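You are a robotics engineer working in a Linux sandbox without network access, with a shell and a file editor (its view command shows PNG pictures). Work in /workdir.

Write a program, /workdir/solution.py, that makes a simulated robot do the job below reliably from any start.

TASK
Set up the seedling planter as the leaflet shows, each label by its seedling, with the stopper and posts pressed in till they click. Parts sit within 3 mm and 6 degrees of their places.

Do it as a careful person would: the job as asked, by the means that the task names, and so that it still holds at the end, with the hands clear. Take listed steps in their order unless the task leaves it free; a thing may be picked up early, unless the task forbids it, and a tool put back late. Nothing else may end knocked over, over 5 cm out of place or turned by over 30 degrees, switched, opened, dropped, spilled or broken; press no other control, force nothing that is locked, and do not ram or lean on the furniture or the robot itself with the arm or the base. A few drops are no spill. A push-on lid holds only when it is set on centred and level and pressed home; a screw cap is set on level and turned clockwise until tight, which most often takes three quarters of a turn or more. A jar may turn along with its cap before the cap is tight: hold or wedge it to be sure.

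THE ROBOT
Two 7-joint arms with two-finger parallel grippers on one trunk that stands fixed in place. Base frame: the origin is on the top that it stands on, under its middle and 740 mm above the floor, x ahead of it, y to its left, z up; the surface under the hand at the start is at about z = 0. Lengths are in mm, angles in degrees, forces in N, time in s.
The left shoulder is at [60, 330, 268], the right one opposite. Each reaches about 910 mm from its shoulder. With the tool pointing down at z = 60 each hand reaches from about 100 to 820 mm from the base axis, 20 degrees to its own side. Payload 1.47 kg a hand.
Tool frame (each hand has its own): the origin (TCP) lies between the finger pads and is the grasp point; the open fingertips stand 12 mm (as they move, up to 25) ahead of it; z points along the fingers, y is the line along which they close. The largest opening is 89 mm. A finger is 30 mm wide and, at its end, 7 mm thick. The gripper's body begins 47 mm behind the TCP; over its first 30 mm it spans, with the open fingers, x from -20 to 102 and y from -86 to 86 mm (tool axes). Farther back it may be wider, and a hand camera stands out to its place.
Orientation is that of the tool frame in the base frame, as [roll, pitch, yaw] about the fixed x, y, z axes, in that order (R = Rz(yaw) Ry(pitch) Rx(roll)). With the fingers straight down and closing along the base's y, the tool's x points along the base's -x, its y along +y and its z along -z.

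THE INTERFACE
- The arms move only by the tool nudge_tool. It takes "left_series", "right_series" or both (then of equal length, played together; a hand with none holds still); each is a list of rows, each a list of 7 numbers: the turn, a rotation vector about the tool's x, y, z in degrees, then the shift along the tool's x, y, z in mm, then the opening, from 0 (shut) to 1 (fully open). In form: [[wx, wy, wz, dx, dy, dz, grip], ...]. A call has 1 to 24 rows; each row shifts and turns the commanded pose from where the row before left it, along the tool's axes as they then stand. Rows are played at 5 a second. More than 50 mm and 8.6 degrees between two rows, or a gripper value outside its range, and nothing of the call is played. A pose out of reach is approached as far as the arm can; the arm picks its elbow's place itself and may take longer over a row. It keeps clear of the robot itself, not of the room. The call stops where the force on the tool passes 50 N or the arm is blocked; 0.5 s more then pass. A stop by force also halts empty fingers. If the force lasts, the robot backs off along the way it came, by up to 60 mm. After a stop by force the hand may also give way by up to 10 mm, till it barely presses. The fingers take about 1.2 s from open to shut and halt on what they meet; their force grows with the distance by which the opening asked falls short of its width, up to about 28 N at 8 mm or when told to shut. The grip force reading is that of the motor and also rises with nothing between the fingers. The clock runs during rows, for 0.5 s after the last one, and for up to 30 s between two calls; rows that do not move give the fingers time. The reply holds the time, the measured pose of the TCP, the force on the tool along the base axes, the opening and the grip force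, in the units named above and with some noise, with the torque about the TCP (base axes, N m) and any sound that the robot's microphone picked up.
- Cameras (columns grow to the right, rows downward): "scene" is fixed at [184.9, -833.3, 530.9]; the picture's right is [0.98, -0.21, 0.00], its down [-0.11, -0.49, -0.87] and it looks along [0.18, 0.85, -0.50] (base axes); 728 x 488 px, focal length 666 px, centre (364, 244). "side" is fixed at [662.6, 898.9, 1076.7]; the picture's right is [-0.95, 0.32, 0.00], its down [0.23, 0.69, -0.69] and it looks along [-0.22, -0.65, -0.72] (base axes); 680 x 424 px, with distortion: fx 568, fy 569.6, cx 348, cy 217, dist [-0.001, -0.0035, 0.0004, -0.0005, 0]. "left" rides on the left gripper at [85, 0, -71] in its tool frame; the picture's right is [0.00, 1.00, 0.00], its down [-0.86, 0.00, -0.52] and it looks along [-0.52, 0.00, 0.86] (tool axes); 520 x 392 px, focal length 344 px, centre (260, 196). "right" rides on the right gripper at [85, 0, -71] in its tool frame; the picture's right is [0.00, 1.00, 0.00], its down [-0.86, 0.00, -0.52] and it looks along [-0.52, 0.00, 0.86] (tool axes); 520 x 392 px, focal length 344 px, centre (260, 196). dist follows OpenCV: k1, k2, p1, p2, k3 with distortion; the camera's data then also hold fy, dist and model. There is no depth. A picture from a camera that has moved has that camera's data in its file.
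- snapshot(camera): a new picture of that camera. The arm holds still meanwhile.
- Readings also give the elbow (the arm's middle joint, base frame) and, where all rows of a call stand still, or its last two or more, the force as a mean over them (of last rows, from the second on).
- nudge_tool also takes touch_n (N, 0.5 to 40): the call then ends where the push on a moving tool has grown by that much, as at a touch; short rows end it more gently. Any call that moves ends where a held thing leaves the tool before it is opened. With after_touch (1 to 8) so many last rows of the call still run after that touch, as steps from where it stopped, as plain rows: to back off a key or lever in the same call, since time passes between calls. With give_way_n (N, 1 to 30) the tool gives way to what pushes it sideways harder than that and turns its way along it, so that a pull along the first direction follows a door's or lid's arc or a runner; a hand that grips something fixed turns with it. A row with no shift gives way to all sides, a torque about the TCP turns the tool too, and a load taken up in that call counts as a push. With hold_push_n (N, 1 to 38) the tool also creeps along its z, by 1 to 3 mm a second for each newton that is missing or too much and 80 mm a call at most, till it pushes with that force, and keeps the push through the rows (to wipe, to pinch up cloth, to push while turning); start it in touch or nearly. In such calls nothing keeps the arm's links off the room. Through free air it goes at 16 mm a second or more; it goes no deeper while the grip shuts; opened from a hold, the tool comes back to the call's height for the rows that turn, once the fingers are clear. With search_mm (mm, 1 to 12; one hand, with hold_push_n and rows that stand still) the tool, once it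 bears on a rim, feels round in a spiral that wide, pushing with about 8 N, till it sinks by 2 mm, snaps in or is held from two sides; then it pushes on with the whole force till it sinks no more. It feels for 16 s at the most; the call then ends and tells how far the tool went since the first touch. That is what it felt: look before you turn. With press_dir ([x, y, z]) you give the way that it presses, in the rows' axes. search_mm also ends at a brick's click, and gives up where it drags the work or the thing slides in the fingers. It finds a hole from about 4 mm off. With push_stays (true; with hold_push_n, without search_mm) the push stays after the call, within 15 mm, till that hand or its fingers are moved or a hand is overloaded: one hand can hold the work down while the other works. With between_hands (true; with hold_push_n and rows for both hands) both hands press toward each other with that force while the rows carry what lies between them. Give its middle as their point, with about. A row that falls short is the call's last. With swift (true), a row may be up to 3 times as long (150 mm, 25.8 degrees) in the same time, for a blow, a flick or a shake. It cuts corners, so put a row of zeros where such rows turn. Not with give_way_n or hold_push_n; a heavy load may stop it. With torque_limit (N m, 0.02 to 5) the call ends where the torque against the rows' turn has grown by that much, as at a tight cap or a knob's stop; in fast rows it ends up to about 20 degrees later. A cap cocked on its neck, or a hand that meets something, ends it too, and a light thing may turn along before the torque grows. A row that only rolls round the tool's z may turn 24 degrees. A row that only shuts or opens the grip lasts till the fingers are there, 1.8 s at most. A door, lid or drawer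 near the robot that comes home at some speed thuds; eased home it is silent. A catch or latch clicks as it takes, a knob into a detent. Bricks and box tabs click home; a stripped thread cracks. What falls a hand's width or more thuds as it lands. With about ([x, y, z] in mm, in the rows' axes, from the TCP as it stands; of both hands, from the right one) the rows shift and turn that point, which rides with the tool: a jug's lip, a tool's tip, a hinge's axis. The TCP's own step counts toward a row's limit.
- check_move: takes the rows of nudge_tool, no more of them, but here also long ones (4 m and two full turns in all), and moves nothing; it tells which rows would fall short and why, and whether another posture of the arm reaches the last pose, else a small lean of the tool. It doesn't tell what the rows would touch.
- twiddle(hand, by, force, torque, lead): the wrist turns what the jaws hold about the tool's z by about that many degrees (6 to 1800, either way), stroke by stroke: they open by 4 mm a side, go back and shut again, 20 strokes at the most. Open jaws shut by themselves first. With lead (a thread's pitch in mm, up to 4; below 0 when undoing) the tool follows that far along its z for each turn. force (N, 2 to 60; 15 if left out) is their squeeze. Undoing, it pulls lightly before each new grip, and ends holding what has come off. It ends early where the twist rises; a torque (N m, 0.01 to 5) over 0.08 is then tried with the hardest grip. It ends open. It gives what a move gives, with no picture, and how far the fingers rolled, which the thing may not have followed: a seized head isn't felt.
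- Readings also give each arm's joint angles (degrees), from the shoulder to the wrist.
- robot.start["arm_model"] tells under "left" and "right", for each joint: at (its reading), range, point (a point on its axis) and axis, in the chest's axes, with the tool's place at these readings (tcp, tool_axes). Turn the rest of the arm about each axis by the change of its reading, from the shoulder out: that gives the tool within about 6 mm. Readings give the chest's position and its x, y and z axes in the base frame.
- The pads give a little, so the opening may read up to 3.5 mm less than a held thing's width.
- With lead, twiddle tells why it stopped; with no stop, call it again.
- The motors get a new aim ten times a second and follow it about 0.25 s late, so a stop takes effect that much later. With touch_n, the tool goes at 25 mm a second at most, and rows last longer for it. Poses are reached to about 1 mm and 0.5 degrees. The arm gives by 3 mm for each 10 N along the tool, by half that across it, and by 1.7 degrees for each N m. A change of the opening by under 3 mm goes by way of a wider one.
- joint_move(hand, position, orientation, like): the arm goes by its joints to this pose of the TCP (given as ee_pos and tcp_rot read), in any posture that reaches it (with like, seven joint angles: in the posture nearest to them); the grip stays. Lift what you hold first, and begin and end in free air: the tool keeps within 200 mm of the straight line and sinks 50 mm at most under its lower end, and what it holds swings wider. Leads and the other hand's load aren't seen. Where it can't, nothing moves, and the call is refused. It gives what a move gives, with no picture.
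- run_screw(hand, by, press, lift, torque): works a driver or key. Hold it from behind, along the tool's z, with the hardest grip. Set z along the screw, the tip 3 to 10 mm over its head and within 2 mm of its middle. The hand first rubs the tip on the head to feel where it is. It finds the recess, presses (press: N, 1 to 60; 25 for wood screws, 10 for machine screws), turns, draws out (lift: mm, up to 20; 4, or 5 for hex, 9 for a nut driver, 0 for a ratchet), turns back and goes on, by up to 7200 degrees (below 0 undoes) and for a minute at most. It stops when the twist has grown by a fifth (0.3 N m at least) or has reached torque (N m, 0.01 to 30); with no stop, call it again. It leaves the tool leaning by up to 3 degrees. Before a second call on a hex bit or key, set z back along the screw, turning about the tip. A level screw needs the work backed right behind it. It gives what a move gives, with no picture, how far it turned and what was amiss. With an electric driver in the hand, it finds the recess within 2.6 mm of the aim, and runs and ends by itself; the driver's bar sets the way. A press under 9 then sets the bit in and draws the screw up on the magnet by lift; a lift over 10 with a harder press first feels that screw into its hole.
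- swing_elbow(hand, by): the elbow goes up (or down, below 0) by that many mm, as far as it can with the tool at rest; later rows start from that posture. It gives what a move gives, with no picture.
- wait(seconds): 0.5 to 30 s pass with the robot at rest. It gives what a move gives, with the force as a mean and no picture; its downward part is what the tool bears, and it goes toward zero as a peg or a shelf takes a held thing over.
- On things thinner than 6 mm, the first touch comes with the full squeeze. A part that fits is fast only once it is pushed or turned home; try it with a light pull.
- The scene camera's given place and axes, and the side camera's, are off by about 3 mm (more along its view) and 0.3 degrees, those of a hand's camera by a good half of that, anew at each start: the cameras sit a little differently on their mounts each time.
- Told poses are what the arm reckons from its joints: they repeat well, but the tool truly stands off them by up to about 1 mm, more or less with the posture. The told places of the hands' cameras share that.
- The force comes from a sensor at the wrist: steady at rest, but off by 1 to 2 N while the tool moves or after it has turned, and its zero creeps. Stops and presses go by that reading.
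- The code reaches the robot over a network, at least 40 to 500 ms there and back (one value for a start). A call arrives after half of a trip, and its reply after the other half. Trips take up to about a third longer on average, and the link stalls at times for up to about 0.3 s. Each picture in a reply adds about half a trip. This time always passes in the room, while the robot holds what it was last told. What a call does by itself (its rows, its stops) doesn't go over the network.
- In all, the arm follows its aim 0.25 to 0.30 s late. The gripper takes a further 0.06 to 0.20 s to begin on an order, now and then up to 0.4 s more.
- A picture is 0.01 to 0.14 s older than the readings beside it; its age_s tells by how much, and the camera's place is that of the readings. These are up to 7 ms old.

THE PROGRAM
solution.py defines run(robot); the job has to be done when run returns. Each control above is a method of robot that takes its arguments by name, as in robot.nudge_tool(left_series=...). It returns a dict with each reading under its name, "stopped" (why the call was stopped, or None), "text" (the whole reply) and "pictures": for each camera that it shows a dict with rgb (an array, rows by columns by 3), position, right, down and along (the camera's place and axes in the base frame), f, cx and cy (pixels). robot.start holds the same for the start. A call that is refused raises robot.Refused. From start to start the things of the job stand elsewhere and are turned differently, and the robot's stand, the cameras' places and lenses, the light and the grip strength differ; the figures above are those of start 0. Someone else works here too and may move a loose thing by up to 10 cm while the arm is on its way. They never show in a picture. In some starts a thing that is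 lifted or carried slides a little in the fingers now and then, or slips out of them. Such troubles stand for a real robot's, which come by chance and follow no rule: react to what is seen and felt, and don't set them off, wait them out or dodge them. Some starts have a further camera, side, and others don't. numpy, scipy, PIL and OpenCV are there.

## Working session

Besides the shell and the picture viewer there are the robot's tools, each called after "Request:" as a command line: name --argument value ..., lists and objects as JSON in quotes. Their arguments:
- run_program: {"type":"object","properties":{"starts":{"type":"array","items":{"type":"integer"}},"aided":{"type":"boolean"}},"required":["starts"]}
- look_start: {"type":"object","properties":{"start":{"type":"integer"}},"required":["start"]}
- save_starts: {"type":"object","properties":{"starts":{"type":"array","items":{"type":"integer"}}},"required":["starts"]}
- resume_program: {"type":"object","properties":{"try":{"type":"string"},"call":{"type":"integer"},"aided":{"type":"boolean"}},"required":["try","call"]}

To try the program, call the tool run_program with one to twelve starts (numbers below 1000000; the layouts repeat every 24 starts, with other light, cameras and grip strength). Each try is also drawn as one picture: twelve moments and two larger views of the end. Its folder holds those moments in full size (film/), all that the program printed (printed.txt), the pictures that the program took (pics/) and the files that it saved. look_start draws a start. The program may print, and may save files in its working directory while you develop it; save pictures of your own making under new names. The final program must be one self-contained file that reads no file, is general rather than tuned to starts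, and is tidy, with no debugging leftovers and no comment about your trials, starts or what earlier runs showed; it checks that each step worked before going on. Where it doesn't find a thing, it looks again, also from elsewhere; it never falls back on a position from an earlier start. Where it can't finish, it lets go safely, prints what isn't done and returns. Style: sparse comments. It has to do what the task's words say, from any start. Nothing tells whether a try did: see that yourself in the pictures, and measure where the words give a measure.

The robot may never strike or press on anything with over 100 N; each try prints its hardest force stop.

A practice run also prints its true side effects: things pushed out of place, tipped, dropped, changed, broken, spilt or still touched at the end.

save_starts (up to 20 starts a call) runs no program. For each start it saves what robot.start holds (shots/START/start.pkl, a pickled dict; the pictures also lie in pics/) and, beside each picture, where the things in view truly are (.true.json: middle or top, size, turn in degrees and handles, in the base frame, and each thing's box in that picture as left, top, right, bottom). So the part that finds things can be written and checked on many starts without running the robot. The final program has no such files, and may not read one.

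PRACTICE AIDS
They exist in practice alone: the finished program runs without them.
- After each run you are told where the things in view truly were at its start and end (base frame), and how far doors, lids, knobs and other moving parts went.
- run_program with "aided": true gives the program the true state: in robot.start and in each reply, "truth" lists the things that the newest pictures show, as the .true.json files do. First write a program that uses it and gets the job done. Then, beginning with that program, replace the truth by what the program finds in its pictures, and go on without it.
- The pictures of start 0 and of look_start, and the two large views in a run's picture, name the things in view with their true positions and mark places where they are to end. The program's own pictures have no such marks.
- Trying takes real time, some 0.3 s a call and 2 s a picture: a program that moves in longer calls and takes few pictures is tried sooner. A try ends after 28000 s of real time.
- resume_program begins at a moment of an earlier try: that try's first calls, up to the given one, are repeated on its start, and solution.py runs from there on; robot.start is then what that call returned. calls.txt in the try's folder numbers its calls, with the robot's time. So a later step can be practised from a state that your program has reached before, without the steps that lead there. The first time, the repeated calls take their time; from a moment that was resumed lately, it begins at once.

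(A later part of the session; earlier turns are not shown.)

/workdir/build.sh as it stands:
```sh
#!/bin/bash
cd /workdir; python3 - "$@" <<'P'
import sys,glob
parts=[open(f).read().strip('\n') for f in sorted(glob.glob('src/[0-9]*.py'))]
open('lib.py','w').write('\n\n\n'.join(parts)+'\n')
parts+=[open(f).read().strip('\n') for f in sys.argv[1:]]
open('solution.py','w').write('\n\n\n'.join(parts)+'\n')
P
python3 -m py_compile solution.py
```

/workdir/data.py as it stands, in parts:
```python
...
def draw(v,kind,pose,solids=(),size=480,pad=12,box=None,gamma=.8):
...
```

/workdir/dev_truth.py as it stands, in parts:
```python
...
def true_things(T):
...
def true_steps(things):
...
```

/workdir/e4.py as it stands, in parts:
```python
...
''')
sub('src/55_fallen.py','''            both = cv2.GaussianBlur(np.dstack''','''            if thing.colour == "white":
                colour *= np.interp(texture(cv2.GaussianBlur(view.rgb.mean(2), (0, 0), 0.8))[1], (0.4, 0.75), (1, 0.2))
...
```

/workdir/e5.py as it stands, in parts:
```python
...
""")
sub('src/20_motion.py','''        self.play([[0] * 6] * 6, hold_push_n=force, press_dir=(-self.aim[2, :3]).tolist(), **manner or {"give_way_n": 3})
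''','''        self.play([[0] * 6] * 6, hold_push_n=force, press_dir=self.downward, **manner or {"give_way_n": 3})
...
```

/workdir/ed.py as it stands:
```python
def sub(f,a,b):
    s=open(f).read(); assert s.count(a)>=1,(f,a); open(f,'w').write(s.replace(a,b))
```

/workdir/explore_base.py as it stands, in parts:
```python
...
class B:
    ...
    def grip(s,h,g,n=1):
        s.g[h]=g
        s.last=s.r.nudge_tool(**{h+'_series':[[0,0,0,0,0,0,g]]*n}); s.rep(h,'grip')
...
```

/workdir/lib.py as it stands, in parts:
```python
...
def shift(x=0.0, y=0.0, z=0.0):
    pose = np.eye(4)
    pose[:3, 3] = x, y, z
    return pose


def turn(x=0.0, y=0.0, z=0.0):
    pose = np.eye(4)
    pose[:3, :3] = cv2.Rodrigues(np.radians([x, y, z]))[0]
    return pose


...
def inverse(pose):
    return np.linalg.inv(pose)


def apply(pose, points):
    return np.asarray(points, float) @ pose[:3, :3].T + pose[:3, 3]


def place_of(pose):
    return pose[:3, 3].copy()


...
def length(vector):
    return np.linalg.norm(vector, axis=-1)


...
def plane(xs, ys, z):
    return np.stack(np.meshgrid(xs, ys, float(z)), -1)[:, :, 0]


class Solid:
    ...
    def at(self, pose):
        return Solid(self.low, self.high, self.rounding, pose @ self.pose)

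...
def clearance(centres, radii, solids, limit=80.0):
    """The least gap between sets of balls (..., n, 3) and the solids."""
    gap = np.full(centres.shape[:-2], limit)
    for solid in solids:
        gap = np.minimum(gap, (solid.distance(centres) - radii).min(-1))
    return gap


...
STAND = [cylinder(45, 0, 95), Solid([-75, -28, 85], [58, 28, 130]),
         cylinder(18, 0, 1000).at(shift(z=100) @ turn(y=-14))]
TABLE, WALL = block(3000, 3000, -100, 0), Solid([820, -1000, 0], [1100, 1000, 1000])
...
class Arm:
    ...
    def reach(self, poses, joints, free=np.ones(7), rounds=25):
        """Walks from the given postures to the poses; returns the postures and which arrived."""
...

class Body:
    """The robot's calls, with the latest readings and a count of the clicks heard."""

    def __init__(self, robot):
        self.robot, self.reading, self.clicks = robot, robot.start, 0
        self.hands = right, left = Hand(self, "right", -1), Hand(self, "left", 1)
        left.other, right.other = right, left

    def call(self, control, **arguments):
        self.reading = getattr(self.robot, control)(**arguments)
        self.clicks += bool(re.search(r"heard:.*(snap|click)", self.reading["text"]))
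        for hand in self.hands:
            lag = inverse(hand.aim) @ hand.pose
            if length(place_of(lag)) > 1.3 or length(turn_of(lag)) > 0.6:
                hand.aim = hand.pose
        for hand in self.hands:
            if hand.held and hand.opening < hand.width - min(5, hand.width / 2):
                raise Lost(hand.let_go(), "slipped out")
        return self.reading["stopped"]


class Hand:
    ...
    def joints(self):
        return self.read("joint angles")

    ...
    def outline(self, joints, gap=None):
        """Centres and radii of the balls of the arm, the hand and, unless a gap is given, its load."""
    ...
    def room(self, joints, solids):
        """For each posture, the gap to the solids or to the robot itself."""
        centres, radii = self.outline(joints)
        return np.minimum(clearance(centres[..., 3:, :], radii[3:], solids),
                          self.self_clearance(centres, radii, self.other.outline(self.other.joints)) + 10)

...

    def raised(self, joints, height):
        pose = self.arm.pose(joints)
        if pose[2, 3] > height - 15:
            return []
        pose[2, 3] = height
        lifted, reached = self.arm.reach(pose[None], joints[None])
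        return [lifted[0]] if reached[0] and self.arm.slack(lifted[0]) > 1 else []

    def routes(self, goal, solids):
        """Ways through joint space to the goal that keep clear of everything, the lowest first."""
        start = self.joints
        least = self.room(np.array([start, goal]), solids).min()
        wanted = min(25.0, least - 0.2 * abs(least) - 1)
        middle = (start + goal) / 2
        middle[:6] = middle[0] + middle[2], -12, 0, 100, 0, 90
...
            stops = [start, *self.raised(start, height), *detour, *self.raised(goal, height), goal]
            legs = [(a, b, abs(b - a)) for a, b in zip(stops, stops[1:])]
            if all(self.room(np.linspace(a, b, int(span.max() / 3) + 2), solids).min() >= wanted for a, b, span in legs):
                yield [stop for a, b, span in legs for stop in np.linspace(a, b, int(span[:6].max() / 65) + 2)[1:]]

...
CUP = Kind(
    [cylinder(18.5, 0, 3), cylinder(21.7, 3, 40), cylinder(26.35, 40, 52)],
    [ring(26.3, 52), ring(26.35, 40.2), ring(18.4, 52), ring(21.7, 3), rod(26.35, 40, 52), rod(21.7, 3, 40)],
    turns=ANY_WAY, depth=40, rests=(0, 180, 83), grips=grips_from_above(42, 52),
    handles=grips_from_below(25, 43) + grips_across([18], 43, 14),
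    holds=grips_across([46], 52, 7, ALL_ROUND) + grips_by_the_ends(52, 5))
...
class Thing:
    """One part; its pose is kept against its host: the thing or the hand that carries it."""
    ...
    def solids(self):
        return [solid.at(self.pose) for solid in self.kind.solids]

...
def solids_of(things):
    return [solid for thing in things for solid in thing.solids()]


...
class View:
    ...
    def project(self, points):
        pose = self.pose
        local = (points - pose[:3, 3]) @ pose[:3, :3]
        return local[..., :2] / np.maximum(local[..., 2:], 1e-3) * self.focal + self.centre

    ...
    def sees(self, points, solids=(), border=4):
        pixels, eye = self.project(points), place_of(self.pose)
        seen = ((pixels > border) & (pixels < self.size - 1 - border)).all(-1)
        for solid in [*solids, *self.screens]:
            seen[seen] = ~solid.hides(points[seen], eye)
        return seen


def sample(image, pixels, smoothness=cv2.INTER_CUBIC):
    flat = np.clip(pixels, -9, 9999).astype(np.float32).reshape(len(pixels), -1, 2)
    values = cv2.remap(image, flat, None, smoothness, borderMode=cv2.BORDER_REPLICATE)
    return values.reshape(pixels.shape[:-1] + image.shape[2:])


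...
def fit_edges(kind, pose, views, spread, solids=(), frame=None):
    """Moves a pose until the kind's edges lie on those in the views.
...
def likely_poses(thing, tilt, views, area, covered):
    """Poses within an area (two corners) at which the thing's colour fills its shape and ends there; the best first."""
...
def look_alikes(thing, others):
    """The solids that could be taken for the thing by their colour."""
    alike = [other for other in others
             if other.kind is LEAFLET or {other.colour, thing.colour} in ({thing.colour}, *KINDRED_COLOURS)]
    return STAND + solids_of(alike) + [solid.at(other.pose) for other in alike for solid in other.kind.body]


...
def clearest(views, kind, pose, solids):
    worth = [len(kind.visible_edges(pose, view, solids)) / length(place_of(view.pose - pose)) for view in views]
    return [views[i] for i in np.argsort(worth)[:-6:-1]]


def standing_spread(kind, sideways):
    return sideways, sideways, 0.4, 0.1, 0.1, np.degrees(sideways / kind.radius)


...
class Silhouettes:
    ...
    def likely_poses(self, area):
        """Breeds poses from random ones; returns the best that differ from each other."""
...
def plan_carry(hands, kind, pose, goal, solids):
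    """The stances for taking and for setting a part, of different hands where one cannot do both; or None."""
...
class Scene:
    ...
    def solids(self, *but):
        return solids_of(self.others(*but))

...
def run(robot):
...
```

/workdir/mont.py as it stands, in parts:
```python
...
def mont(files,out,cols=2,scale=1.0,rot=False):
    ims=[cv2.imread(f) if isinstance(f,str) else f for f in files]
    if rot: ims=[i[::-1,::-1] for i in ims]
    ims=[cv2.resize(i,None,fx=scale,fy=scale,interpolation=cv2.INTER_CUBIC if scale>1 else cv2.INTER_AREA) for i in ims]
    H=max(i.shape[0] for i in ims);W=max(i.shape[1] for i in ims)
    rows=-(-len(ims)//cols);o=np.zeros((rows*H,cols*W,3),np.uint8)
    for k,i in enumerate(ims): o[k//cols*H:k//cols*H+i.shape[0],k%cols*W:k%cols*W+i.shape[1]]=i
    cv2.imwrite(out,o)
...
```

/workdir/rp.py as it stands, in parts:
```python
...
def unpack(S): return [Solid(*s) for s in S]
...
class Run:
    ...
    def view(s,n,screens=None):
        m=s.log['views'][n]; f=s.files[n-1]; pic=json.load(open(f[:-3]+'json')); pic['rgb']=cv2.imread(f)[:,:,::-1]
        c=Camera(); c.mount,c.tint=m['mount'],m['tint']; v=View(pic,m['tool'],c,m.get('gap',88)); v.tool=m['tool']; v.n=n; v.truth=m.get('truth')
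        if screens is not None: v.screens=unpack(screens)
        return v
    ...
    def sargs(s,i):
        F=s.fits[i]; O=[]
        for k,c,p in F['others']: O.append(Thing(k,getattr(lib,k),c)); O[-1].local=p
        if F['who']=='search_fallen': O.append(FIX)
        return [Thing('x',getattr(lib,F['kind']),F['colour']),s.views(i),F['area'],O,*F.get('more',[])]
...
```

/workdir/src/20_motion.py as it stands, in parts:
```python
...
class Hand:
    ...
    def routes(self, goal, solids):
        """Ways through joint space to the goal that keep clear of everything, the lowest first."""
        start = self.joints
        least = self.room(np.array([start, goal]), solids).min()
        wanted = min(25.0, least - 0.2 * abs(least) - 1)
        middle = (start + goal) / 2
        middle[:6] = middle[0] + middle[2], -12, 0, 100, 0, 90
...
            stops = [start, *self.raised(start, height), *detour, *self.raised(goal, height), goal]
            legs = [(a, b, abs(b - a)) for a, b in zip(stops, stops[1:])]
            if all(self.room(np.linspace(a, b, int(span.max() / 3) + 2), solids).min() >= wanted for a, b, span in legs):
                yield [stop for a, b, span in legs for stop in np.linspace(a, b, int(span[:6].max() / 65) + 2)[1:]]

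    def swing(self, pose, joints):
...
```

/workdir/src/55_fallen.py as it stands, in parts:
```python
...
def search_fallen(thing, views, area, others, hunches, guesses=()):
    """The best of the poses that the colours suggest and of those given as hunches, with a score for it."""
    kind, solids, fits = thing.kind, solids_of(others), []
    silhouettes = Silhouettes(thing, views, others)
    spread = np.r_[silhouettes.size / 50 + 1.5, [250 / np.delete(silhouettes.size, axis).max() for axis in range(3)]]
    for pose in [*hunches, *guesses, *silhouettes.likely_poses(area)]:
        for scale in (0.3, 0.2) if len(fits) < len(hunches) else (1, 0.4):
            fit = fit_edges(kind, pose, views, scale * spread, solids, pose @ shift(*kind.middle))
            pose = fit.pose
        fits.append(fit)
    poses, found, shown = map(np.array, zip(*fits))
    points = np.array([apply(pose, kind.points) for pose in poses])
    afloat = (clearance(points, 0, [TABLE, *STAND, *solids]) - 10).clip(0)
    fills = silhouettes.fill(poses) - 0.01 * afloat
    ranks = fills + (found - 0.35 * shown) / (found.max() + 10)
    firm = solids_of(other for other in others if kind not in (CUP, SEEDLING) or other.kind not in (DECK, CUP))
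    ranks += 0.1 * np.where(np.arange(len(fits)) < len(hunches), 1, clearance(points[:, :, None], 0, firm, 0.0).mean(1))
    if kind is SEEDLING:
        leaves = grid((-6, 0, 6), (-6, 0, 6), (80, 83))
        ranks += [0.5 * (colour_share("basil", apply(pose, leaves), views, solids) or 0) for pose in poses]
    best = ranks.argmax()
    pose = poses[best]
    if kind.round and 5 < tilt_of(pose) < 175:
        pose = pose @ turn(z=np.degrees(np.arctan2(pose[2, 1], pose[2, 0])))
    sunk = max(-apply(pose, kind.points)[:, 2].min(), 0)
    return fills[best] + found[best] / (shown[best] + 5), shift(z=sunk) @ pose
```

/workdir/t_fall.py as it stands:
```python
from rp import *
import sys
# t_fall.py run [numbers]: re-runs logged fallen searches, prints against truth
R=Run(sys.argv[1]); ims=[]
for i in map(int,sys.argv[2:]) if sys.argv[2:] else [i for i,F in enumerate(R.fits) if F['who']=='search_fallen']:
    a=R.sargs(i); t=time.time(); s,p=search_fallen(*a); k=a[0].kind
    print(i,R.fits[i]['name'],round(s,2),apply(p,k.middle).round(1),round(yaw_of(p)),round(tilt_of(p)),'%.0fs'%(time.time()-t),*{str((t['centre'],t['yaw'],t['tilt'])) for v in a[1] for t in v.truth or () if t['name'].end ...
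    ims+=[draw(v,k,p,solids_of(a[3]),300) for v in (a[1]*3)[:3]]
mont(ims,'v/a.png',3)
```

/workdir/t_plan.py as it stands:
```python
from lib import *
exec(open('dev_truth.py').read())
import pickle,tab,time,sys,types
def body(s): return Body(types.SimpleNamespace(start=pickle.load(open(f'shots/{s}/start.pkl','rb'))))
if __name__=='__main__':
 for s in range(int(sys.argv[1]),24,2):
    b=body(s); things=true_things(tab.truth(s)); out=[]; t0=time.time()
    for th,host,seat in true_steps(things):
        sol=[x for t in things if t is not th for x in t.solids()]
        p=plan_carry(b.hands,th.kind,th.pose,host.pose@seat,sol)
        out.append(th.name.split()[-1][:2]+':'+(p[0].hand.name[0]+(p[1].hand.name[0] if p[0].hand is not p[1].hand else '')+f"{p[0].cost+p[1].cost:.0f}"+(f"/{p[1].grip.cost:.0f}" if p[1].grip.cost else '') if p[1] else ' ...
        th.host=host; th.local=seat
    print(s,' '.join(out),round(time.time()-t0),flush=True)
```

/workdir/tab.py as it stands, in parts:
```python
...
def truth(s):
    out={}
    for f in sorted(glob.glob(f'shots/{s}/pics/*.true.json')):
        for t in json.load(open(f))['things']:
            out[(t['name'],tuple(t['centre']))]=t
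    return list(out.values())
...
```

```bash
cd /workdir && grep -B14 -m1 "finds no way" runs/018_start122/printed.txt | grep "joint\|PLAN" | sed 's/F\[.*\] o/ o/' | cut -c1-200;  grep -B32 -m1 "finds no way" runs/018_start122/printed.txt | grep "joint\|PLAN" | sed 's/F\[.*\] o/ o/' | cut -c1-200; grep -B42 -m1 "finds no way" runs/019_start139/printed.txt | grep "joint\|PLAN" | sed 's/F\[.*\] o/ o/' | cut -c1-200; cat dev_truth.py; cat > t_route.py <<'E'
from rp import *
from t_plan import body
def setup(run,i,name):
    r=Run(run); F=r.fits[i]; k=getattr(lib,F['kind']); b=body(int(run.split('start')[1])%24); S=unpack(F['solids'])
    h=[h for h in b.hands if h.name==name]; take,leave=plan_carry(h,k,F['pose'],F['goal'],S); h=h[0]
    th=Thing('x',k,'white'); th.local=inverse(take.tool)@F['pose']; th.host=h; h.held=th; b.reading[name+'_opening']=take.grip.width
    b.reading[name+'_joint angles']=take.joints; b.reading[h.other.name+'_joint angles']=h.other.parked
    return h,take,leave,[TABLE.at(shift(z=90))]+S
if __name__=='__main__':
    h,take,leave,O=setup('019_start139',141,'left'); print(take.joints.round(),leave.joints.round(),h.room(np.array([take.joints,leave.joints]),O),len(list(h.routes(leave.joints,O))))
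    for z in (220,280,350,420,490):
        j=h.raised(take.joints,z); print(z,np.round(j),j and h.room(np.array(j),O), j and h.room(np.array(j),[]))
E
./py t_route.py
```

```text
  # 634.1 joint r [  32.1 -171.9  184. ]  -> [31.8, -172.0, 184.3] [180.0, 15.1, 135.1]  o70.7/0.1 [152. -65. -34. 161. -29.  96.   6.] 
PLAN 112 CUP right c13 g1 w52 r80 t15 right c13 g1 w52 r6 t15
  # 632.0 joint r [142.9 -45.4 229.5]  -> [142.7, -45.5, 229.6] [176.7, 8.3, 109.4]  o70.7/0.0 [ 95. -31. -14. 144. -14.  74. -21.] 
  # 634.1 joint r [  32.1 -171.9  184. ]  -> [31.8, -172.0, 184.3] [180.0, 15.1, 135.1]  o70.7/0.1 [152. -65. -34. 161. -29.  96.   6.] 
  # 122.5 joint r [ 366.  -252.5  330.9]  -> [365.3, -252.4, 330.9] [-179.9, 0.0, -60.2]  o88.8/0.1 [ 13. -32.   1. 129.   0.  83.  74.] 
  # 125.8 joint r [ 406.8 -100.2  330.9]  -> [406.7, -100.3, 331.4] [179.8, 0.1, 30.3]  o88.8/0.1 [ 32. -12.   1. 113.   0.  80.   3.] 
  # 130.7 joint r [257.8 144.6 172.7]  -> [257.2, 143.8, 172.5] [-169.9, 0.1, -0.5]  o22.9/0.1 [ 65.   6.   1. 122.   6.  43.  62.] 
  # 148.3 joint r [ 290.4 -158.1  173.3]  -> [290.6, -158.1, 174.0] [-170.0, -0.2, 95.7]  o14.5/28.1 [ 33. -25.   0. 149.   5.  65. -65.] 
PLAN 24 STOPPER right c16 g0 w26 r23 t0 right c7 g0 w26 r13 t0
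KINDS_T={'planter trough':TROUGH,'planter deck':DECK,'net cup':CUP,'seedling':SEEDLING,'label':LABEL,'grow light bar':BAR,'filler stopper':STOPPER,'lamp post':POST,'post holder':POST_HOLDER,'leaflet':LEAFLET,'label holder':LABEL_HOLDER}
def true_things(T):
    out=[]
    for t in T:
        k=KINDS_T.get(t['name']) or KINDS_T.get(t['name'].split()[-1])
        if k is None: continue
        out.append(Thing(t['name'],k,None)); out[-1].local=upright(*t['centre'][:2],t['foot_top_z'][0],t['yaw']+(90 if k is POST_HOLDER else 0))
        out[-1].tilt=t['tilt']
        if t['tilt']>170: out[-1].local=out[-1].local@shift(z=k.height)@turn(x=180)
    return out
def true_steps(things):
    N=lambda n:[t for t in things if t.name==n]
    tr,=N('planter trough'); dk,=N('planter deck'); cups=N('net cup')
    S=[(dk,tr,shift(z=58)),(N('filler stopper')[0],dk,shift(114,12,1))]
    S+=[(c,dk,shift(x,12,-30)) for c,x in zip(cups,BEDS.values())]
    S+=[(N(n+' seedling')[0],c,shift(z=4)) for c,n in zip(cups,BEDS)]
    S+=[(N(n+' label')[0],dk,shift(x,-38,11)) for n,x in BEDS.items()]
    S+=[(p,tr,shift(x,0,64)) for p,x in zip(N('lamp post'),(157,-157))]
    return S+[(N('grow light bar')[0],tr,shift(z=223.5))]
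[142.  22. -70. 116.  25.  58. 157.] [ 63.  14.   0.  86.   0.  80. -22.] [25.47 50.12] 0
220 [[147.  18. -76. 111.  19.  65. 161.]] [-19.09] [-19.09]
280 [[150.  14. -79. 104.  14.  74. 164.]] [-51.27] [-51.27]
350 [[147.  12. -77.  93.  12.  85. 166.]] [-18.15] [-18.15]
420 [[138.  18. -76.  76.  18.  99. 162.]] [13.33] [13.33]
490 [[116.  26. -68.  50.  27. 116. 161.]] [15.62] [15.62]
```

```bash
cd /workdir && cat > e.py <<'E'
from ed import sub
sub('src/20_motion.py','''    def raised(self, joints, height):
        pose = self.arm.pose(joints)
        if pose[2, 3] > height - 15:
            return []
        pose[2, 3] = height
        lifted, reached = self.arm.reach(pose[None], joints[None])
''','''    def raised(self, joints, height, aside):
        pose = self.arm.pose(joints)
        way = *aside, max(height - pose[2, 3], 0)
        if length(way) < 15:
            return []
        lifted, reached = self.arm.reach((shift(*way) @ pose)[None], joints[None])
''')
sub('src/20_motion.py','''        for detour, height in itertools.product(([], [middle], self.way_back), (0, 170, 220, 280, 350, 420, 490, 560)):
            stops = [start, *self.raised(start, height), *detour, *self.raised(goal, height), goal]
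''','''        for aside, detour, height in itertools.product(SIDESTEPS, ([], [middle], self.way_back), TRAVEL_HEIGHTS):
            stops = [start, *self.raised(start, height, aside), *detour, *self.raised(goal, height, aside), goal]
''')
sub('src/20_motion.py','''
class Body:''','''
TRAVEL_HEIGHTS = 0, 170, 220, 280, 350, 420, 490
SIDESTEPS = (0, 0), (70, 0), (70, 70), (70, -70), (150, 0), (0, 70), (0, -70), (-70, 0)


class Body:''')
E
python3 e.py && ./build.sh dev_log.py && cat > t_routes.py <<'E'
from t_plan import *
import lib
def tryr(h,j,O):
    t=time.time(); A=lib.SIDESTEPS; lib.SIDESTEPS=A[:1]; r=next(h.routes(j,O),None); lib.SIDESTEPS=A
    if r is not None:
        z=max(h.arm.pose(s)[2,3] for s in r); return '.' if z<400 or not h.held else '^' if z<450 else 'H'
    r=next(h.routes(j,O),None)
    return 'a' if r is not None else 'X(%.0f)'%(time.time()-t)
for s in range(int(sys.argv[1]),24,2):
    b=body(s); things=true_things(tab.truth(s)); out=[]; t0=time.time(); last={h:h.parked for h in b.hands}
    for th,host,seat in true_steps(things):
        sol=[x for t in things if t is not th for x in t.solids()]; O=[TABLE.at(shift(z=90))]+sol; w=th.name.split()[-1][:2]+':'
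        for h in b.hands:
            p=plan_carry([h],th.kind,th.pose,host.pose@seat,sol)
            if not p or p[1].hand is not h: continue
            b.reading[h.other.name+'_joint angles']=h.other.parked; b.reading[h.name+'_opening']=p[0].grip.width+18; w+=h.name[0]
            for j in (h.parked,last[h]): b.reading[h.name+'_joint angles']=j; w+=tryr(h,p[0].joints,O+th.solids())
            c=Thing('x',th.kind,''); c.local=inverse(p[0].tool)@th.pose; h.held=c; b.reading[h.name+'_joint angles']=p[0].joints; b.reading[h.name+'_opening']=p[0].grip.width
            w+=tryr(h,p[1].joints,O); h.held=None; last[h]=p[1].joints; b.reading[h.name+'_joint angles']=p[1].joints; w+=tryr(h,h.parked,O)+'%.0f'%(p[0].cost+p[1].cost)
        if set(w[3:])&set('aXH^'): out.append(w)
        th.host=host; th.local=seat
    print(s,' '.join(out),round(time.time()-t0),flush=True)
E
(./py t_routes.py 0 > o0.txt & ./py t_routes.py 1 > o1.txt; wait); cat o0.txt o1.txt | sort -n
```

```text
0 st:r.aH.29l....21 28
1 de:r..^.30l....19 19
2  22
3 cu:r..a.29l....22 33
4  18
5 st:r..^.41l....26 se:r....8l..a.39 24
6  21
7 po:l..^.6 21
8  25
9 ba:r....11l..a.13 25
10 po:l..^.10 po:r..a.35l....7 25
11 se:r....14l..H.35 23
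12 cu:r..^.22l....21 22
13 st:r..H.37l....13 25
14 ba:r....47l..^.48 24
15  20
16 ba:r..^.50l....44 20
17 cu:r..^.18l....18 22
18  22
19 st:r.aa.23l....24 se:r....11l..H.26 ba:r....19l..X(13).18 44
20 cu:r..a.29l....17 24
21 cu:r....23l.aa.19 ba:r..^.28l....29 30
22 se:r....11l.aH.21 se:r....9l..H.24 ba:r....13l..a.13 27
23 se:r....11l.aa.44 se:r....10l..a.34 31
```

```bash
cd /workdir && cat > t_x.py <<'E'
from t_route import *
h,take,leave,O=setup('019_start139',141,'left')
def parts(j):
    c,r=h.outline(np.array(j)); th,tr=h.other.outline(h.other.joints); n=len(h.arm.ball_radius)
    ap=length(c[:,None]-th)-1.35*(r[:,None]+tr); ap+=30*(r[:,None]+tr<20)
    return dict(obst=clearance(c[3:],r[3:],O).round(),stand=clearance(c,r,STAND).round(),standarm=clearance(c[:n],r[:n],STAND).round(),col=clearance(c,r,h.other.arm.column).round(),apart=ap.min().round(),w=np.unravel_index(ap.argmin(),ap.shape))
print(parts(take.joints))
for a in SIDESTEPS[:5]:
  for z in (220,280,350):
    for j in h.raised(take.joints,z,a): print(a,z,j.round(),parts(j),h.room(np.linspace(take.joints,j,10),O).round(),h.room(np.linspace(j,leave.joints,10),O).round())
E
./py t_x.py | sed 's/np.float64//g;s/np.int64//g'
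```

```text
{'obst': (49.0), 'stand': (64.0), 'standarm': (80.0), 'col': (53.0), 'apart': (15.0), 'w': ((98), (1))}
(0, 0) 220 [147.  18. -76. 111.  19.  65. 161.] {'obst': (80.0), 'stand': (80.0), 'standarm': (80.0), 'col': (53.0), 'apart': (-29.0), 'w': ((212), (1))} [ 25.  24.  18.  12.   7.   1.  -4. -10. -14. -19.] [-19. -23. -30. -27.   5.  43.  50.  39.  25.  50.]
(0, 0) 280 [150.  14. -79. 104.  14.  74. 164.] {'obst': (80.0), 'stand': (80.0), 'standarm': (80.0), 'col': (53.0), 'apart': (-61.0), 'w': ((212), (1))} [ 25.  17.   4.  -9. -21. -32. -42. -49. -53. -51.] [-51. -78. -63. -49.  -4.  53.  62.  50.  35.  50.]
(0, 0) 350 [147.  12. -77.  93.  12.  85. 166.] {'obst': (80.0), 'stand': (80.0), 'standarm': (80.0), 'col': (78.0), 'apart': (-28.0), 'w': ((211), (1))} [ 25.  10. -11. -31. -50. -63. -63. -54. -37. -18.] [-18. -38. -48. -43.  -3.  55.  68.  65.  46.  50.]
(70, 0) 220 [132.  22. -71. 107.  23.  67. 151.] {'obst': (44.0), 'stand': (80.0), 'standarm': (80.0), 'col': (80.0), 'apart': (23.0), 'w': ((220), (1))} [25. 26. 25. 23. 23. 23. 24. 26. 29. 33.] [ 33.  -4. -10.  -4.  16.  64.  70.  51.  26.  50.]
(70, 0) 280 [134.  19. -73.  99.  19.  76. 154.] {'obst': (50.0), 'stand': (80.0), 'standarm': (80.0), 'col': (80.0), 'apart': (8.0), 'w': ((220), (1))} [25. 21. 13.  6.  1. -1. -1.  3.  9. 18.] [ 18. -32. -44. -29.  10.  64.  80.  61.  36.  50.]
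(70, 0) 350 [129.  17. -70.  87.  16.  87. 156.] {'obst': (80.0), 'stand': (80.0), 'standarm': (80.0), 'col': (80.0), 'apart': (23.0), 'w': ((219), (1))} [ 25.  14.  -2. -14. -21. -20. -12.  -1.  14.  33.] [ 33. -16. -35. -28.  13.  66.  80.  75.  47.  50.]
(70, 70) 350 [ 172.   16. -115.  103.   15.   84.  152.] {'obst': (80.0), 'stand': (80.0), 'standarm': (80.0), 'col': (80.0), 'apart': (43.0), 'w': ((211), (1))} [ 25.  11.  -6. -16. -18. -11.   0.  15.  33.  53.] [53. 11.  1. 14. 45. 79. 80. 74. 36. 50.]
(70, -70) 220 [117.  35. -60.  88.  31.  75. 151.] {'obst': (52.0), 'stand': (72.0), 'standarm': (72.0), 'col': (80.0), 'apart': (-9.0), 'w': ((93), (1))} [25. 19. 13. 10.  8.  4.  2.  0.  0.  1.] [  1.   7. -19. -26. -11.  38.  68.  50.  28.  50.]
(70, -70) 280 [116.  34. -62.  80.  30.  83. 152.] {'obst': (58.0), 'stand': (80.0), 'standarm': (80.0), 'col': (80.0), 'apart': (-4.0), 'w': ((9), (3))} [25. 17.  9.  1. -2. -4. -3. -1.  4.  6.] [  6. -15. -57. -59. -18.  39.  80.  61.  37.  50.]
(70, -70) 350 [110.  34. -62.  65.  30.  96. 154.] {'obst': (80.0), 'stand': (80.0), 'standarm': (80.0), 'col': (80.0), 'apart': (1.0), 'w': ((9), (3))} [ 25.  11.  -5. -14. -16. -11.  -5.   3.   6.  11.] [ 11.   2. -38. -45. -17.  45.  80.  78.  49.  50.]
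(150, 0) 220 [115.  29. -65.  98.  28.  71. 141.] {'obst': (-2.0), 'stand': (80.0), 'standarm': (80.0), 'col': (80.0), 'apart': (94.0), 'w': ((93), (1))} [25. 27. 32. 37. 45. 31. 14. -1. -3. -2.] [-2. 19. 18. 12. 31. 78. 80. 67. 32. 50.]
(150, 0) 280 [115.  27. -67.  90.  25.  79. 143.] {'obst': (17.0), 'stand': (80.0), 'standarm': (80.0), 'col': (80.0), 'apart': (87.0), 'w': ((220), (1))} [25. 24. 22. 24. 30. 31. 14.  0.  5. 17.] [17. 22.  2. -1. 25. 80. 80. 78. 41. 50.]
(150, 0) 350 [110.  26. -66.  78.  24.  91. 144.] {'obst': (80.0), 'stand': (80.0), 'standarm': (80.0), 'col': (80.0), 'apart': (93.0), 'w': ((9), (3))} [25. 17. 10. 11. 18. 32. 34. 47. 67. 80.] [80. 52. 12.  8. 29. 80. 80. 80. 51. 50.]
```

```bash
cd /workdir && cat > e.py <<'E'
from ed import sub
sub('src/20_motion.py','''keep clear of everything, the lowest first."""
        start = self.joints
''','''keep clear of everything; the lowest first, the tight ones last."""
        start, tight = self.joints, []
''')
sub('src/20_motion.py','''            if all(self.room(np.linspace(a, b, int(span.max() / 3) + 2), solids).min() >= wanted for a, b, span in legs):
                yield [stop for a, b, span in legs for stop in np.linspace(a, b, int(span[:6].max() / 65) + 2)[1:]]
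''','''            room = min(self.room(np.linspace(a, b, int(span.max() / 3) + 2), solids).min() for a, b, span in legs)
            route = [stop for a, b, span in legs for stop in np.linspace(a, b, int(span[:6].max() / 65) + 2)[1:]]
            if room >= wanted:
                yield route
            elif room > 6:
                tight.append((room, route))
        yield from (route for _, route in sorted(tight, key=lambda way: -way[0]))
''')
E
python3 e.py && ./build.sh dev_log.py && time ./py t_route.py | head -1; ./py t_fall.py 019_start138 147 148 152 156
```

```text
[142.  22. -70. 116.  25.  58. 157.] [ 63.  14.   0.  86.   0.  80. -22.] [25.47 50.12] 3
147 squash label 0.89 [366.7 -70.   87.4] -90 1 5s
148 squash label 0.86 [366.8 -70.3  87.7] -89 1 4s
152 squash label 0.82 [366.7 -70.5  87.7] -89 1 5s
156 squash label 1.01 [367.  -70.3  87.9] -90 0 4sTraceback (most recent call last):
  File "/workdir/t_route.py", line 12, in <module>
    j=h.raised(take.joints,z); print(z,np.round(j),j and h.room(np.array(j),O), j and h.room(np.array(j),[]))
TypeError: Hand.raised() missing 1 required positional argument: 'aside'

real	0m35.283s
user	0m32.042s
sys	0m2.807s
```

View /workdir/v/a.png

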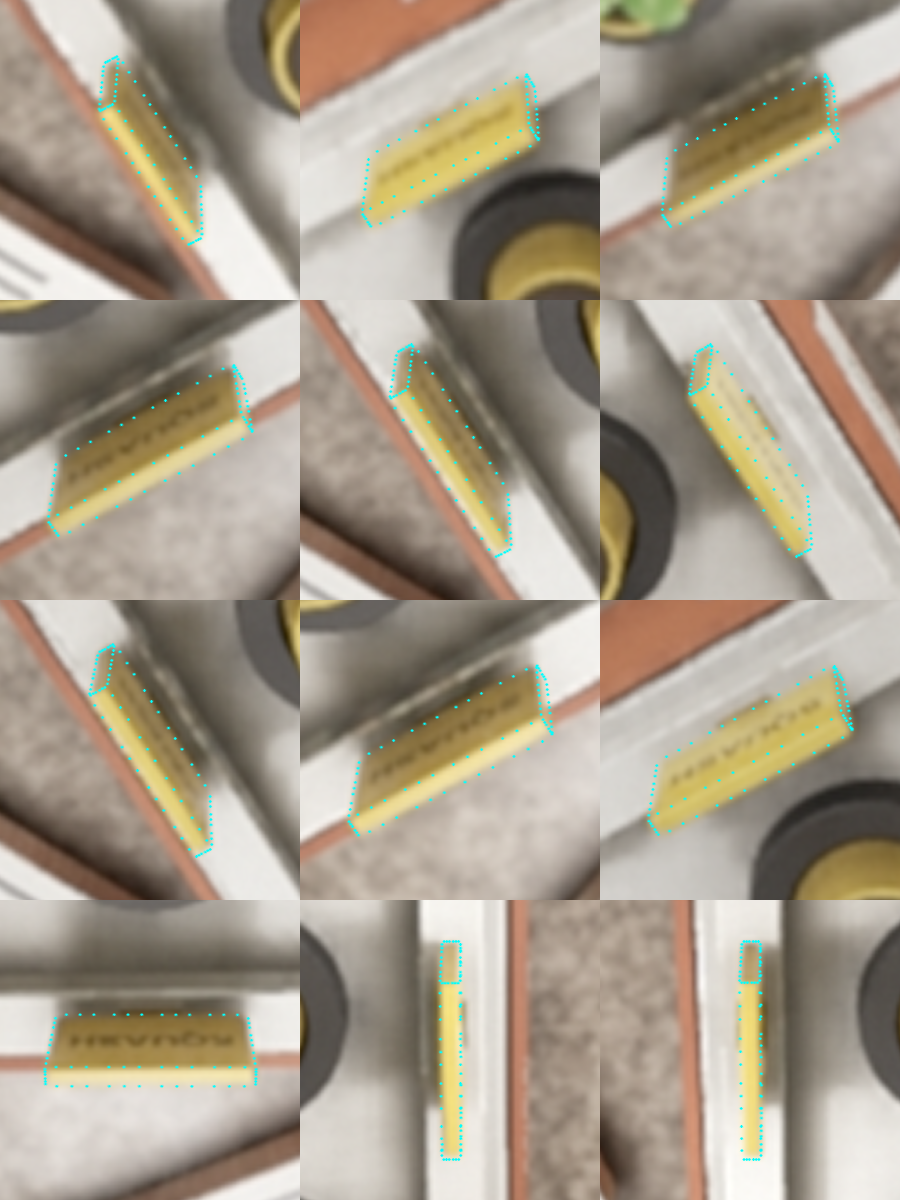

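```bash
cd /workdir && cat > t_x.py <<'E'
from rp import *
G=collections.defaultdict(list)
for d in sorted(glob.glob('runs/01[4-8]_*')):
    try: R=Run(d.split('/')[1])
    except Exception as e: continue
    for i,F in enumerate(R.fits):
        if F['who']!='search_fallen' or not F.get('more'): continue
        k=getattr(lib,F['kind']); s,p=F['out']; m=apply(p,k.middle)
        T=[t for n in F['views'] for t in R.log['views'][n].get('truth') or () if t['name'].endswith(F['name'])]
        ok=any(length(m-t['centre'])<12 for t in T); h=any(length(apply(q,k.middle)-m)<4 for q in F['more'][0]); close=abs(F['area'][1][0]-F['area'][0][0])<420
        G[bool(close),h,ok].append((round(s,2),F['kind'],d[5:8]+d[-3:],i))
for key in sorted(G):
    v=sorted(G[key]); print('close,hunch,true',key,len(v),[' '.join(map(str,x)) for x in (v[:7] if key[2] else v[-7:])])
E
./py t_x.py
```

```text
close,hunch,true (False, False, False) 43 ['0.87 DECK 017111 19', '0.87 POST 017111 258', '0.9 BAR 018124 524', '0.93 POST 017119 237', '0.96 BAR 018122 503', '1.03 POST 017119 261', '1.35 LABEL 016t98 126']
close,hunch,true (False, False, True) 118 ['0.88 POST 017115 197', '0.91 POST 017118 480', '0.94 POST 017116 231', '0.98 LABEL 018125 265', '1.04 LABEL 018128 148', '1.05 POST 017116 292', '1.08 LABEL 018128 222']
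close,hunch,true (False, True, False) 20 ['0.0 POST 017119 224', '0.0 POST 017119 225', '0.06 DECK 016107 199', '0.19 DECK 016107 201', '0.22 POST 017111 256', '0.42 DECK 016107 161', '1.41 BAR 018124 547']
close,hunch,true (False, True, True) 83 ['0.68 SEEDLING 017117 75', '1.02 POST 017112 157', '1.14 LABEL 018124 419', '1.18 LABEL 018123 307', '1.19 POST 017108 184', '1.2 LABEL 018129 342', '1.2 LABEL 018129 374']
close,hunch,true (True, False, False) 11 ['0.8 DECK 016107 191', '0.9 POST 017111 259', '0.93 SEEDLING 017119 155', '0.94 BAR 017115 264', '0.97 POST 017119 238', '1.29 BAR 018124 525', '1.37 BAR 018124 548']
close,hunch,true (True, False, True) 119 ['0.96 POST 017116 232', '1.01 POST 017115 198', '1.03 LABEL 018125 324', '1.11 POST 017111 197', '1.11 POST 017118 481', '1.16 LABEL 018123 285', '1.18 LABEL 018124 443']
close,hunch,true (True, True, False) 3 ['-0.01 POST 017119 235', '0.0 POST 017119 216', '0.0 POST 017119 228']
close,hunch,true (True, True, True) 88 ['1.05 POST 017112 158', '1.13 LABEL 018121 266', '1.14 LABEL 018121 244', '1.14 LABEL 018121 288', '1.14 LABEL 018121 310', '1.14 LABEL 018121 398', '1.16 LABEL 018121 222']
```

```bash
cd /workdir && cat > e.py <<'E'
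from ed import sub
sub('src/55_fallen.py','''    return fills[best] + found[best] / (shown[best] + 5), shift(z=sunk) @ pose
''','''    return fills[best] + found[best] / (shown[best] + 5) + 0.2 * (best < len(hunches)), shift(z=sunk) @ pose
''')
E
python3 e.py && ./build.sh dev_log.py; ./py t_fall.py 018_start124 524 525 548
```

```text
524 light bar 0.87 [83.9 94.1 24.3] -91 38 4s ([76.0, 91.0, 10.0], 91.0, 0)
525 light bar 1.28 [ 72.9 201.9   9.4] -89 0 4s ([76.0, 91.0, 10.0], 91.0, 0)
548 light bar 1.53 [75.5 90.7  9.9] -89 0 3s ([76.0, 91.0, 10.0], 91.0, 0)
```

View /workdir/v/a.png

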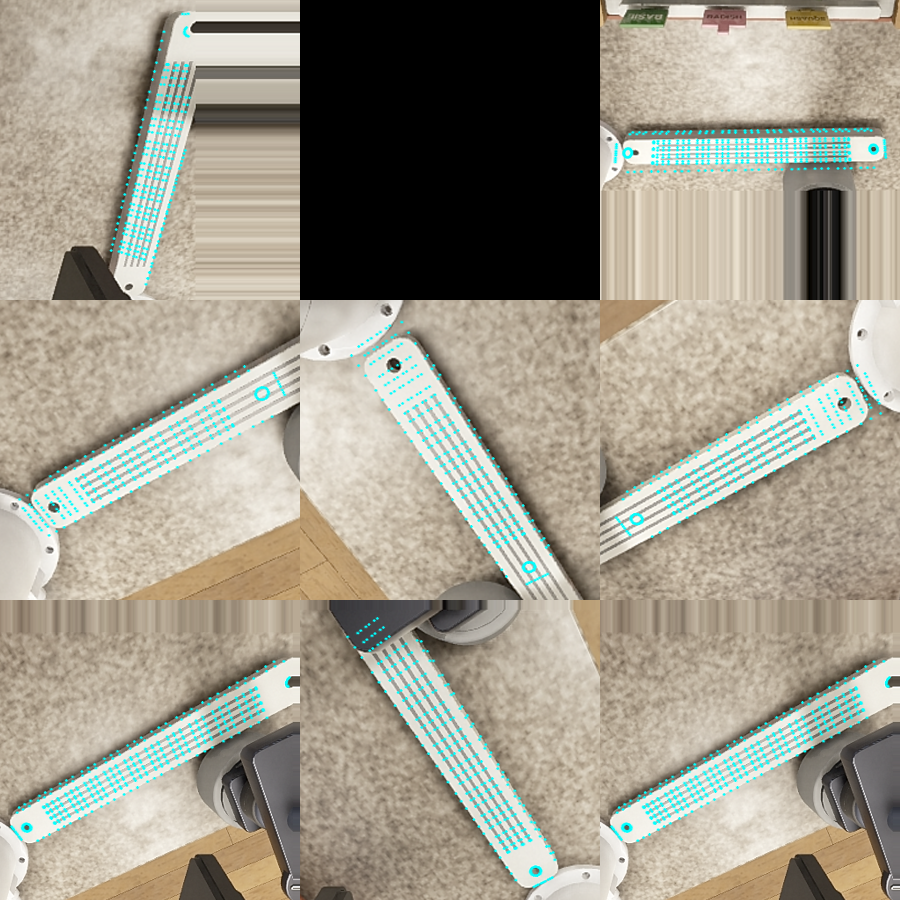

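```bash
cd /workdir && cat > t_x.py <<'E'
from rp import *
ims={}
for d in sorted(glob.glob('runs/01[6-9]_*')):
    L=int(d.split('start')[1])%24
    if L in ims: continue
    try: R=Run(d.split('/')[1])
    except Exception as e: continue
    F=R.fits[0]; P=F['out'][1]@shift(0,-96,3)@turn(x=54)
    G=apply(P,plane(np.arange(-210,210,1.4),np.arange(325,0,-1.4),0)); acc=np.zeros(G.shape); best=np.zeros(G.shape[:2])
    for n in list(R.log['views'])[:90]:
        v=R.view(n); e=place_of(v.pose)-G; q=v.sees(G)*(e@P[:3,2])/length(e)**3
        m=q>best
        if m.any(): acc[m]=sample(v.rgb,v.project(G))[m]; best[m]=q[m]
    ims[L]=cv2.putText(acc.clip(0,255).astype(np.uint8)[:,:,::-1].copy(),str(L),(3,20),0,.7,(0,0,255),2)
mont([ims[k] for k in sorted(ims)],'v/a.png',5)
E
./py t_x.py
```

```text
(no output)
```

View /workdir/v/a.png

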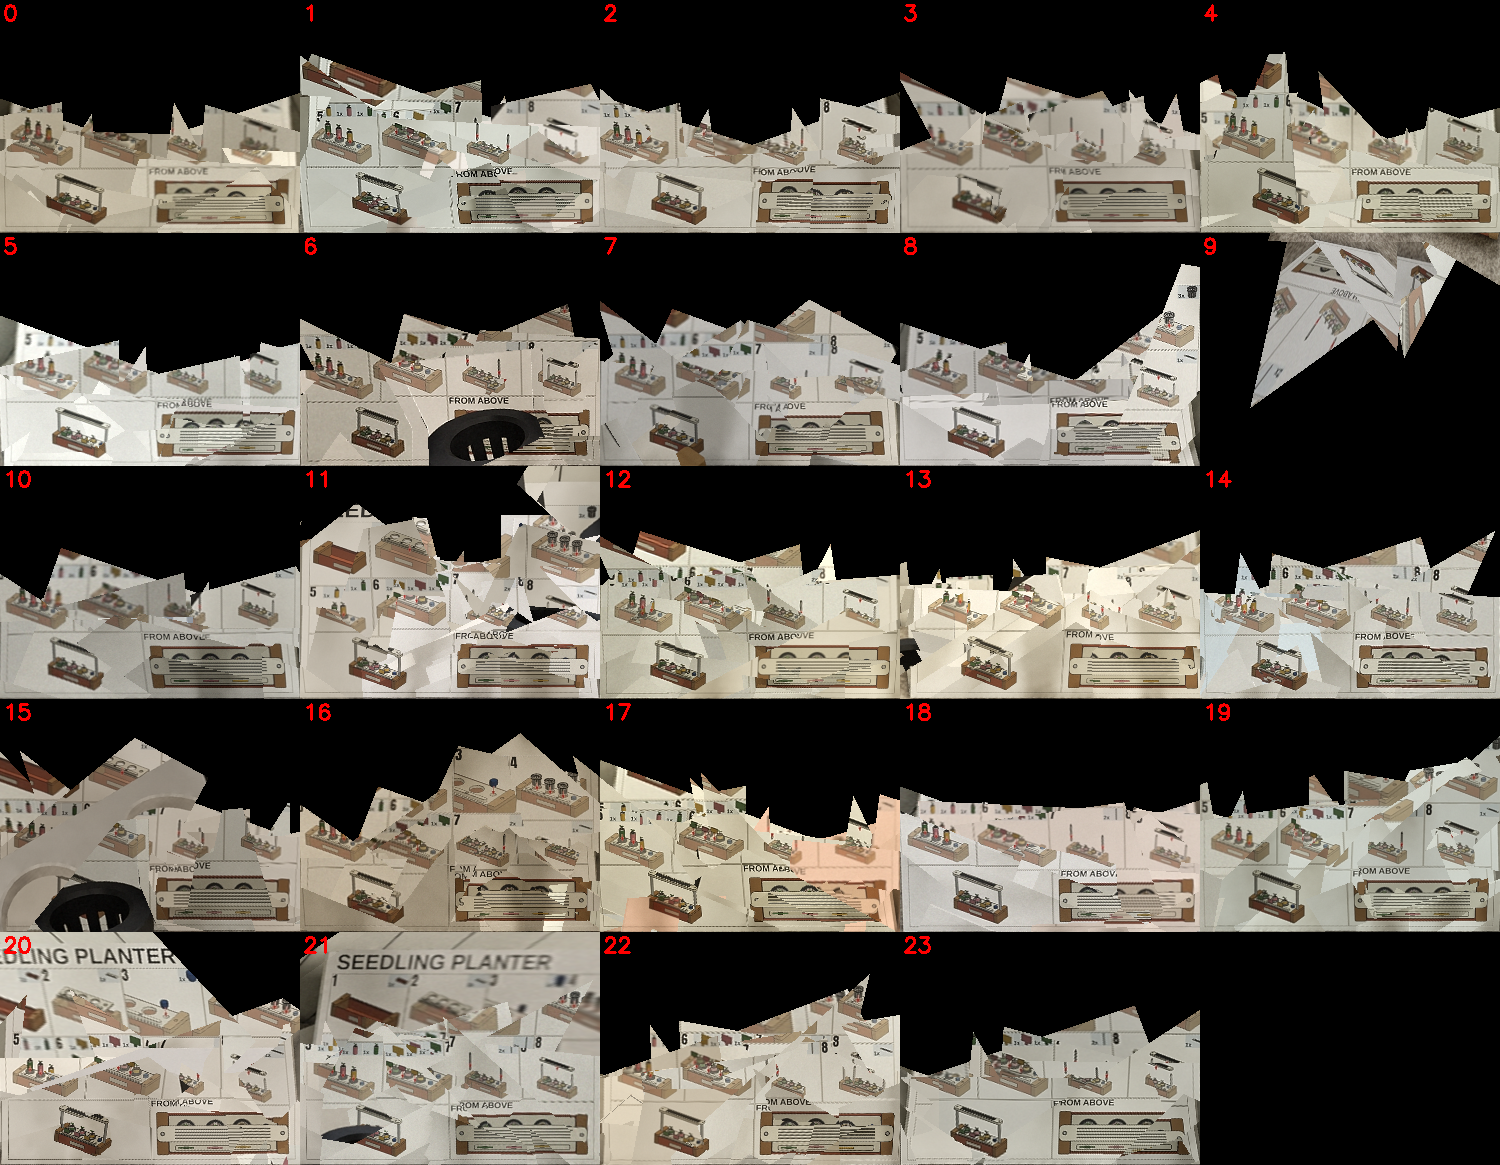

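```bash
cd /workdir && grep -h "SEARCH .* leaflet" runs/016_start105/printed.txt runs/018_start129/printed.txt; python3 - <<'E'
import glob,re,collections
S=collections.defaultdict(list)
for f in sorted(glob.glob('/workdir/runs/01[6-9]*/printed.txt')):
    for l in open(f):
        if l.startswith('PLAN'): break
        m=re.match(r'SEARCH (\d+) (.*?) \[.*?\] ([\d.]+)',l)
        if m: S[m.group(2)].append((float(m.group(3)),f.split('/')[3][:3]+'_'+f.split('start')[1].split('/')[0],int(m.group(1))))
for k,v in S.items(): print(k,len(v),sorted(v)[:5],sorted(v)[len(v)//2][0])
E
```

```text
SEARCH 0 leaflet [1, 2, 3] 1.3 [674. -95. 133.] 100 0
SEARCH 0 leaflet [1, 2, 3] 1.13 [703. -90. 133.] -86 0
leaflet 46 [(0.43, '019_137', 28), (0.74, '019_137', 15), (0.87, '019_133', 0), (0.9, '017_109', 0), (0.92, '016_98', 0)] 1.07
trough 46 [(1.3, '016_106', 1), (1.3, '017_114', 1), (1.31, '019_138', 1), (1.32, '016_105', 1), (1.36, '016_100', 1)] 1.43
deck 46 [(1.31, '016_106', 2), (1.34, '018_121', 2), (1.34, '019_139', 2), (1.35, '017_109', 2), (1.35, '019_130', 2)] 1.44
light bar 46 [(1.22, '019_130', 3), (1.29, '016_106', 3), (1.37, '017_116', 3), (1.42, '019_136', 3), (1.43, '016_107', 3)] 1.5
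label holder 46 [(1.08, '019_137', 4), (1.13, '019_137', 32), (1.15, '019_137', 19), (1.32, '019_132', 4), (1.33, '017_112', 4)] 1.46
post holder 46 [(1.4, '019_139', 5), (1.45, '017_111', 5), (1.45, '018_126', 5), (1.46, '018_122', 5), (1.47, '016_103', 5)] 1.53
stopper 46 [(1.21, '019_136', 8), (1.33, '017_112', 8), (1.37, '016_106', 8), (1.37, '016_99', 8), (1.39, '016_103', 8)] 1.55
net cup 138 [(0.64, '019_137', 24), (0.72, '019_137', 11), (0.8, '019_137', 37), (0.94, '019_138', 11), (0.95, '016_97', 11)] 1.2
basil seedling 46 [(1.1, '019_137', 25), (1.23, '019_137', 38), (1.24, '017_109', 12), (1.26, '019_138', 12), (1.27, '019_139', 12)] 1.38
radish seedling 46 [(1.14, '019_137', 13), (1.14, '019_137', 26), (1.16, '019_137', 39), (1.17, '017_116', 13), (1.18, '018_128', 13)] 1.33
squash seedling 46 [(0.86, '019_137', 27), (1.05, '016_96', 14), (1.06, '019_130', 14), (1.07, '017_116', 14), (1.12, '016_97', 14)] 1.21
```

```bash
cd /workdir && grep "SEARCH" runs/019_start137/printed.txt | grep -E "cup|squash seed|leaflet"; cat > t_x.py <<'E'
from rp import *
R=Run('019_start137'); ims=[]
for i in (11,24,37):
    a=R.sargs(i); p=R.fits[i]['out'][1]; S=solids_of(a[3]); V=clearest(a[1],CUP,p,S)
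    print([(round(f,2),place_of(q).round()) for f,q in likely_poses(a[0],0,a[1],a[2],look_alikes(a[0],a[3]))], fit_edges(CUP,p,V,standing_spread(CUP,1),S)[1:])
    ims+=[draw(v,CUP,p,S,280) for v in V]
ims+=[cv2.resize(v.rgb[:,:,::-1].astype(np.uint8),(280,280)) for v in V]
mont(ims,'v/a.png',5)
E
./py t_x.py
```

```text
SEARCH 0 leaflet [1, 2, 3] 0.99 [644.  87. 133.] -83 0
SEARCH 9 net cup [1, 2, 3] 1.14 [58. 97. 25.] 0 0
SEARCH 10 net cup [1, 2, 3] 1.01 [136. -91.  25.] 0 0
SEARCH 11 net cup [1, 2, 3] 0.72 [ 531. -197.   26.] 0 0
SEARCH 14 squash seedling [1, 2, 3] 1.17 [278. -82.  43.] 0 0
SEARCH 15 leaflet [15, 16, 17] 0.74 [642.  91. 133.] -83 0
SEARCH 22 net cup [15, 16, 17] 1.1 [58. 98. 26.] 0 0
SEARCH 23 net cup [15, 16, 17] 1.11 [136. -90.  26.] 1 0
SEARCH 24 net cup [15, 16, 17] 0.64 [ 532. -197.   26.] 0 0
SEARCH 27 squash seedling [15, 16, 17] 0.86 [278. -82.  43.] 0 0
SEARCH 28 leaflet [29, 30, 31] 0.43 [546. 105. 133.] -87 0
SEARCH 35 net cup [29, 30, 31] 1.05 [58. 98. 26.] 0 0
SEARCH 36 net cup [29, 30, 31] 1.01 [136. -90.  26.] 0 0
SEARCH 37 net cup [29, 30, 31] 0.8 [ 532. -197.   26.] 0 0
SEARCH 40 squash seedling [29, 30, 31] 1.13 [278. -82.  43.] 0 0
[(np.float32(0.22), array([ 525., -205.,    0.])), (np.float32(0.18), array([498., 488.,   0.])), (np.float32(0.16), array([351., 509.,   0.])), (np.float32(0.16), array([426., 500.,   0.]))] (np.int64(134), 264)
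[(np.float32(0.2), array([ 528., -211.,    0.])), (np.float32(0.2), array([498., 488.,   0.])), (np.float32(0.19), array([426., 497.,   0.])), (np.float32(0.17), array([81., 89.,  0.])), (np.float32(0.16), array([351., 509.,   0.]))] (np.int64(110), 247)
[(np.float32(0.25), array([ 525., -205.,    0.])), (np.float32(0.24), array([498., 491.,   0.])), (np.float32(0.2), array([351., 509.,   0.])), (np.float32(0.18), array([423., 497.,   0.])), (np.float32(0.16), array([81., 92.,  0.]))] (np.int64(68), 122)
```

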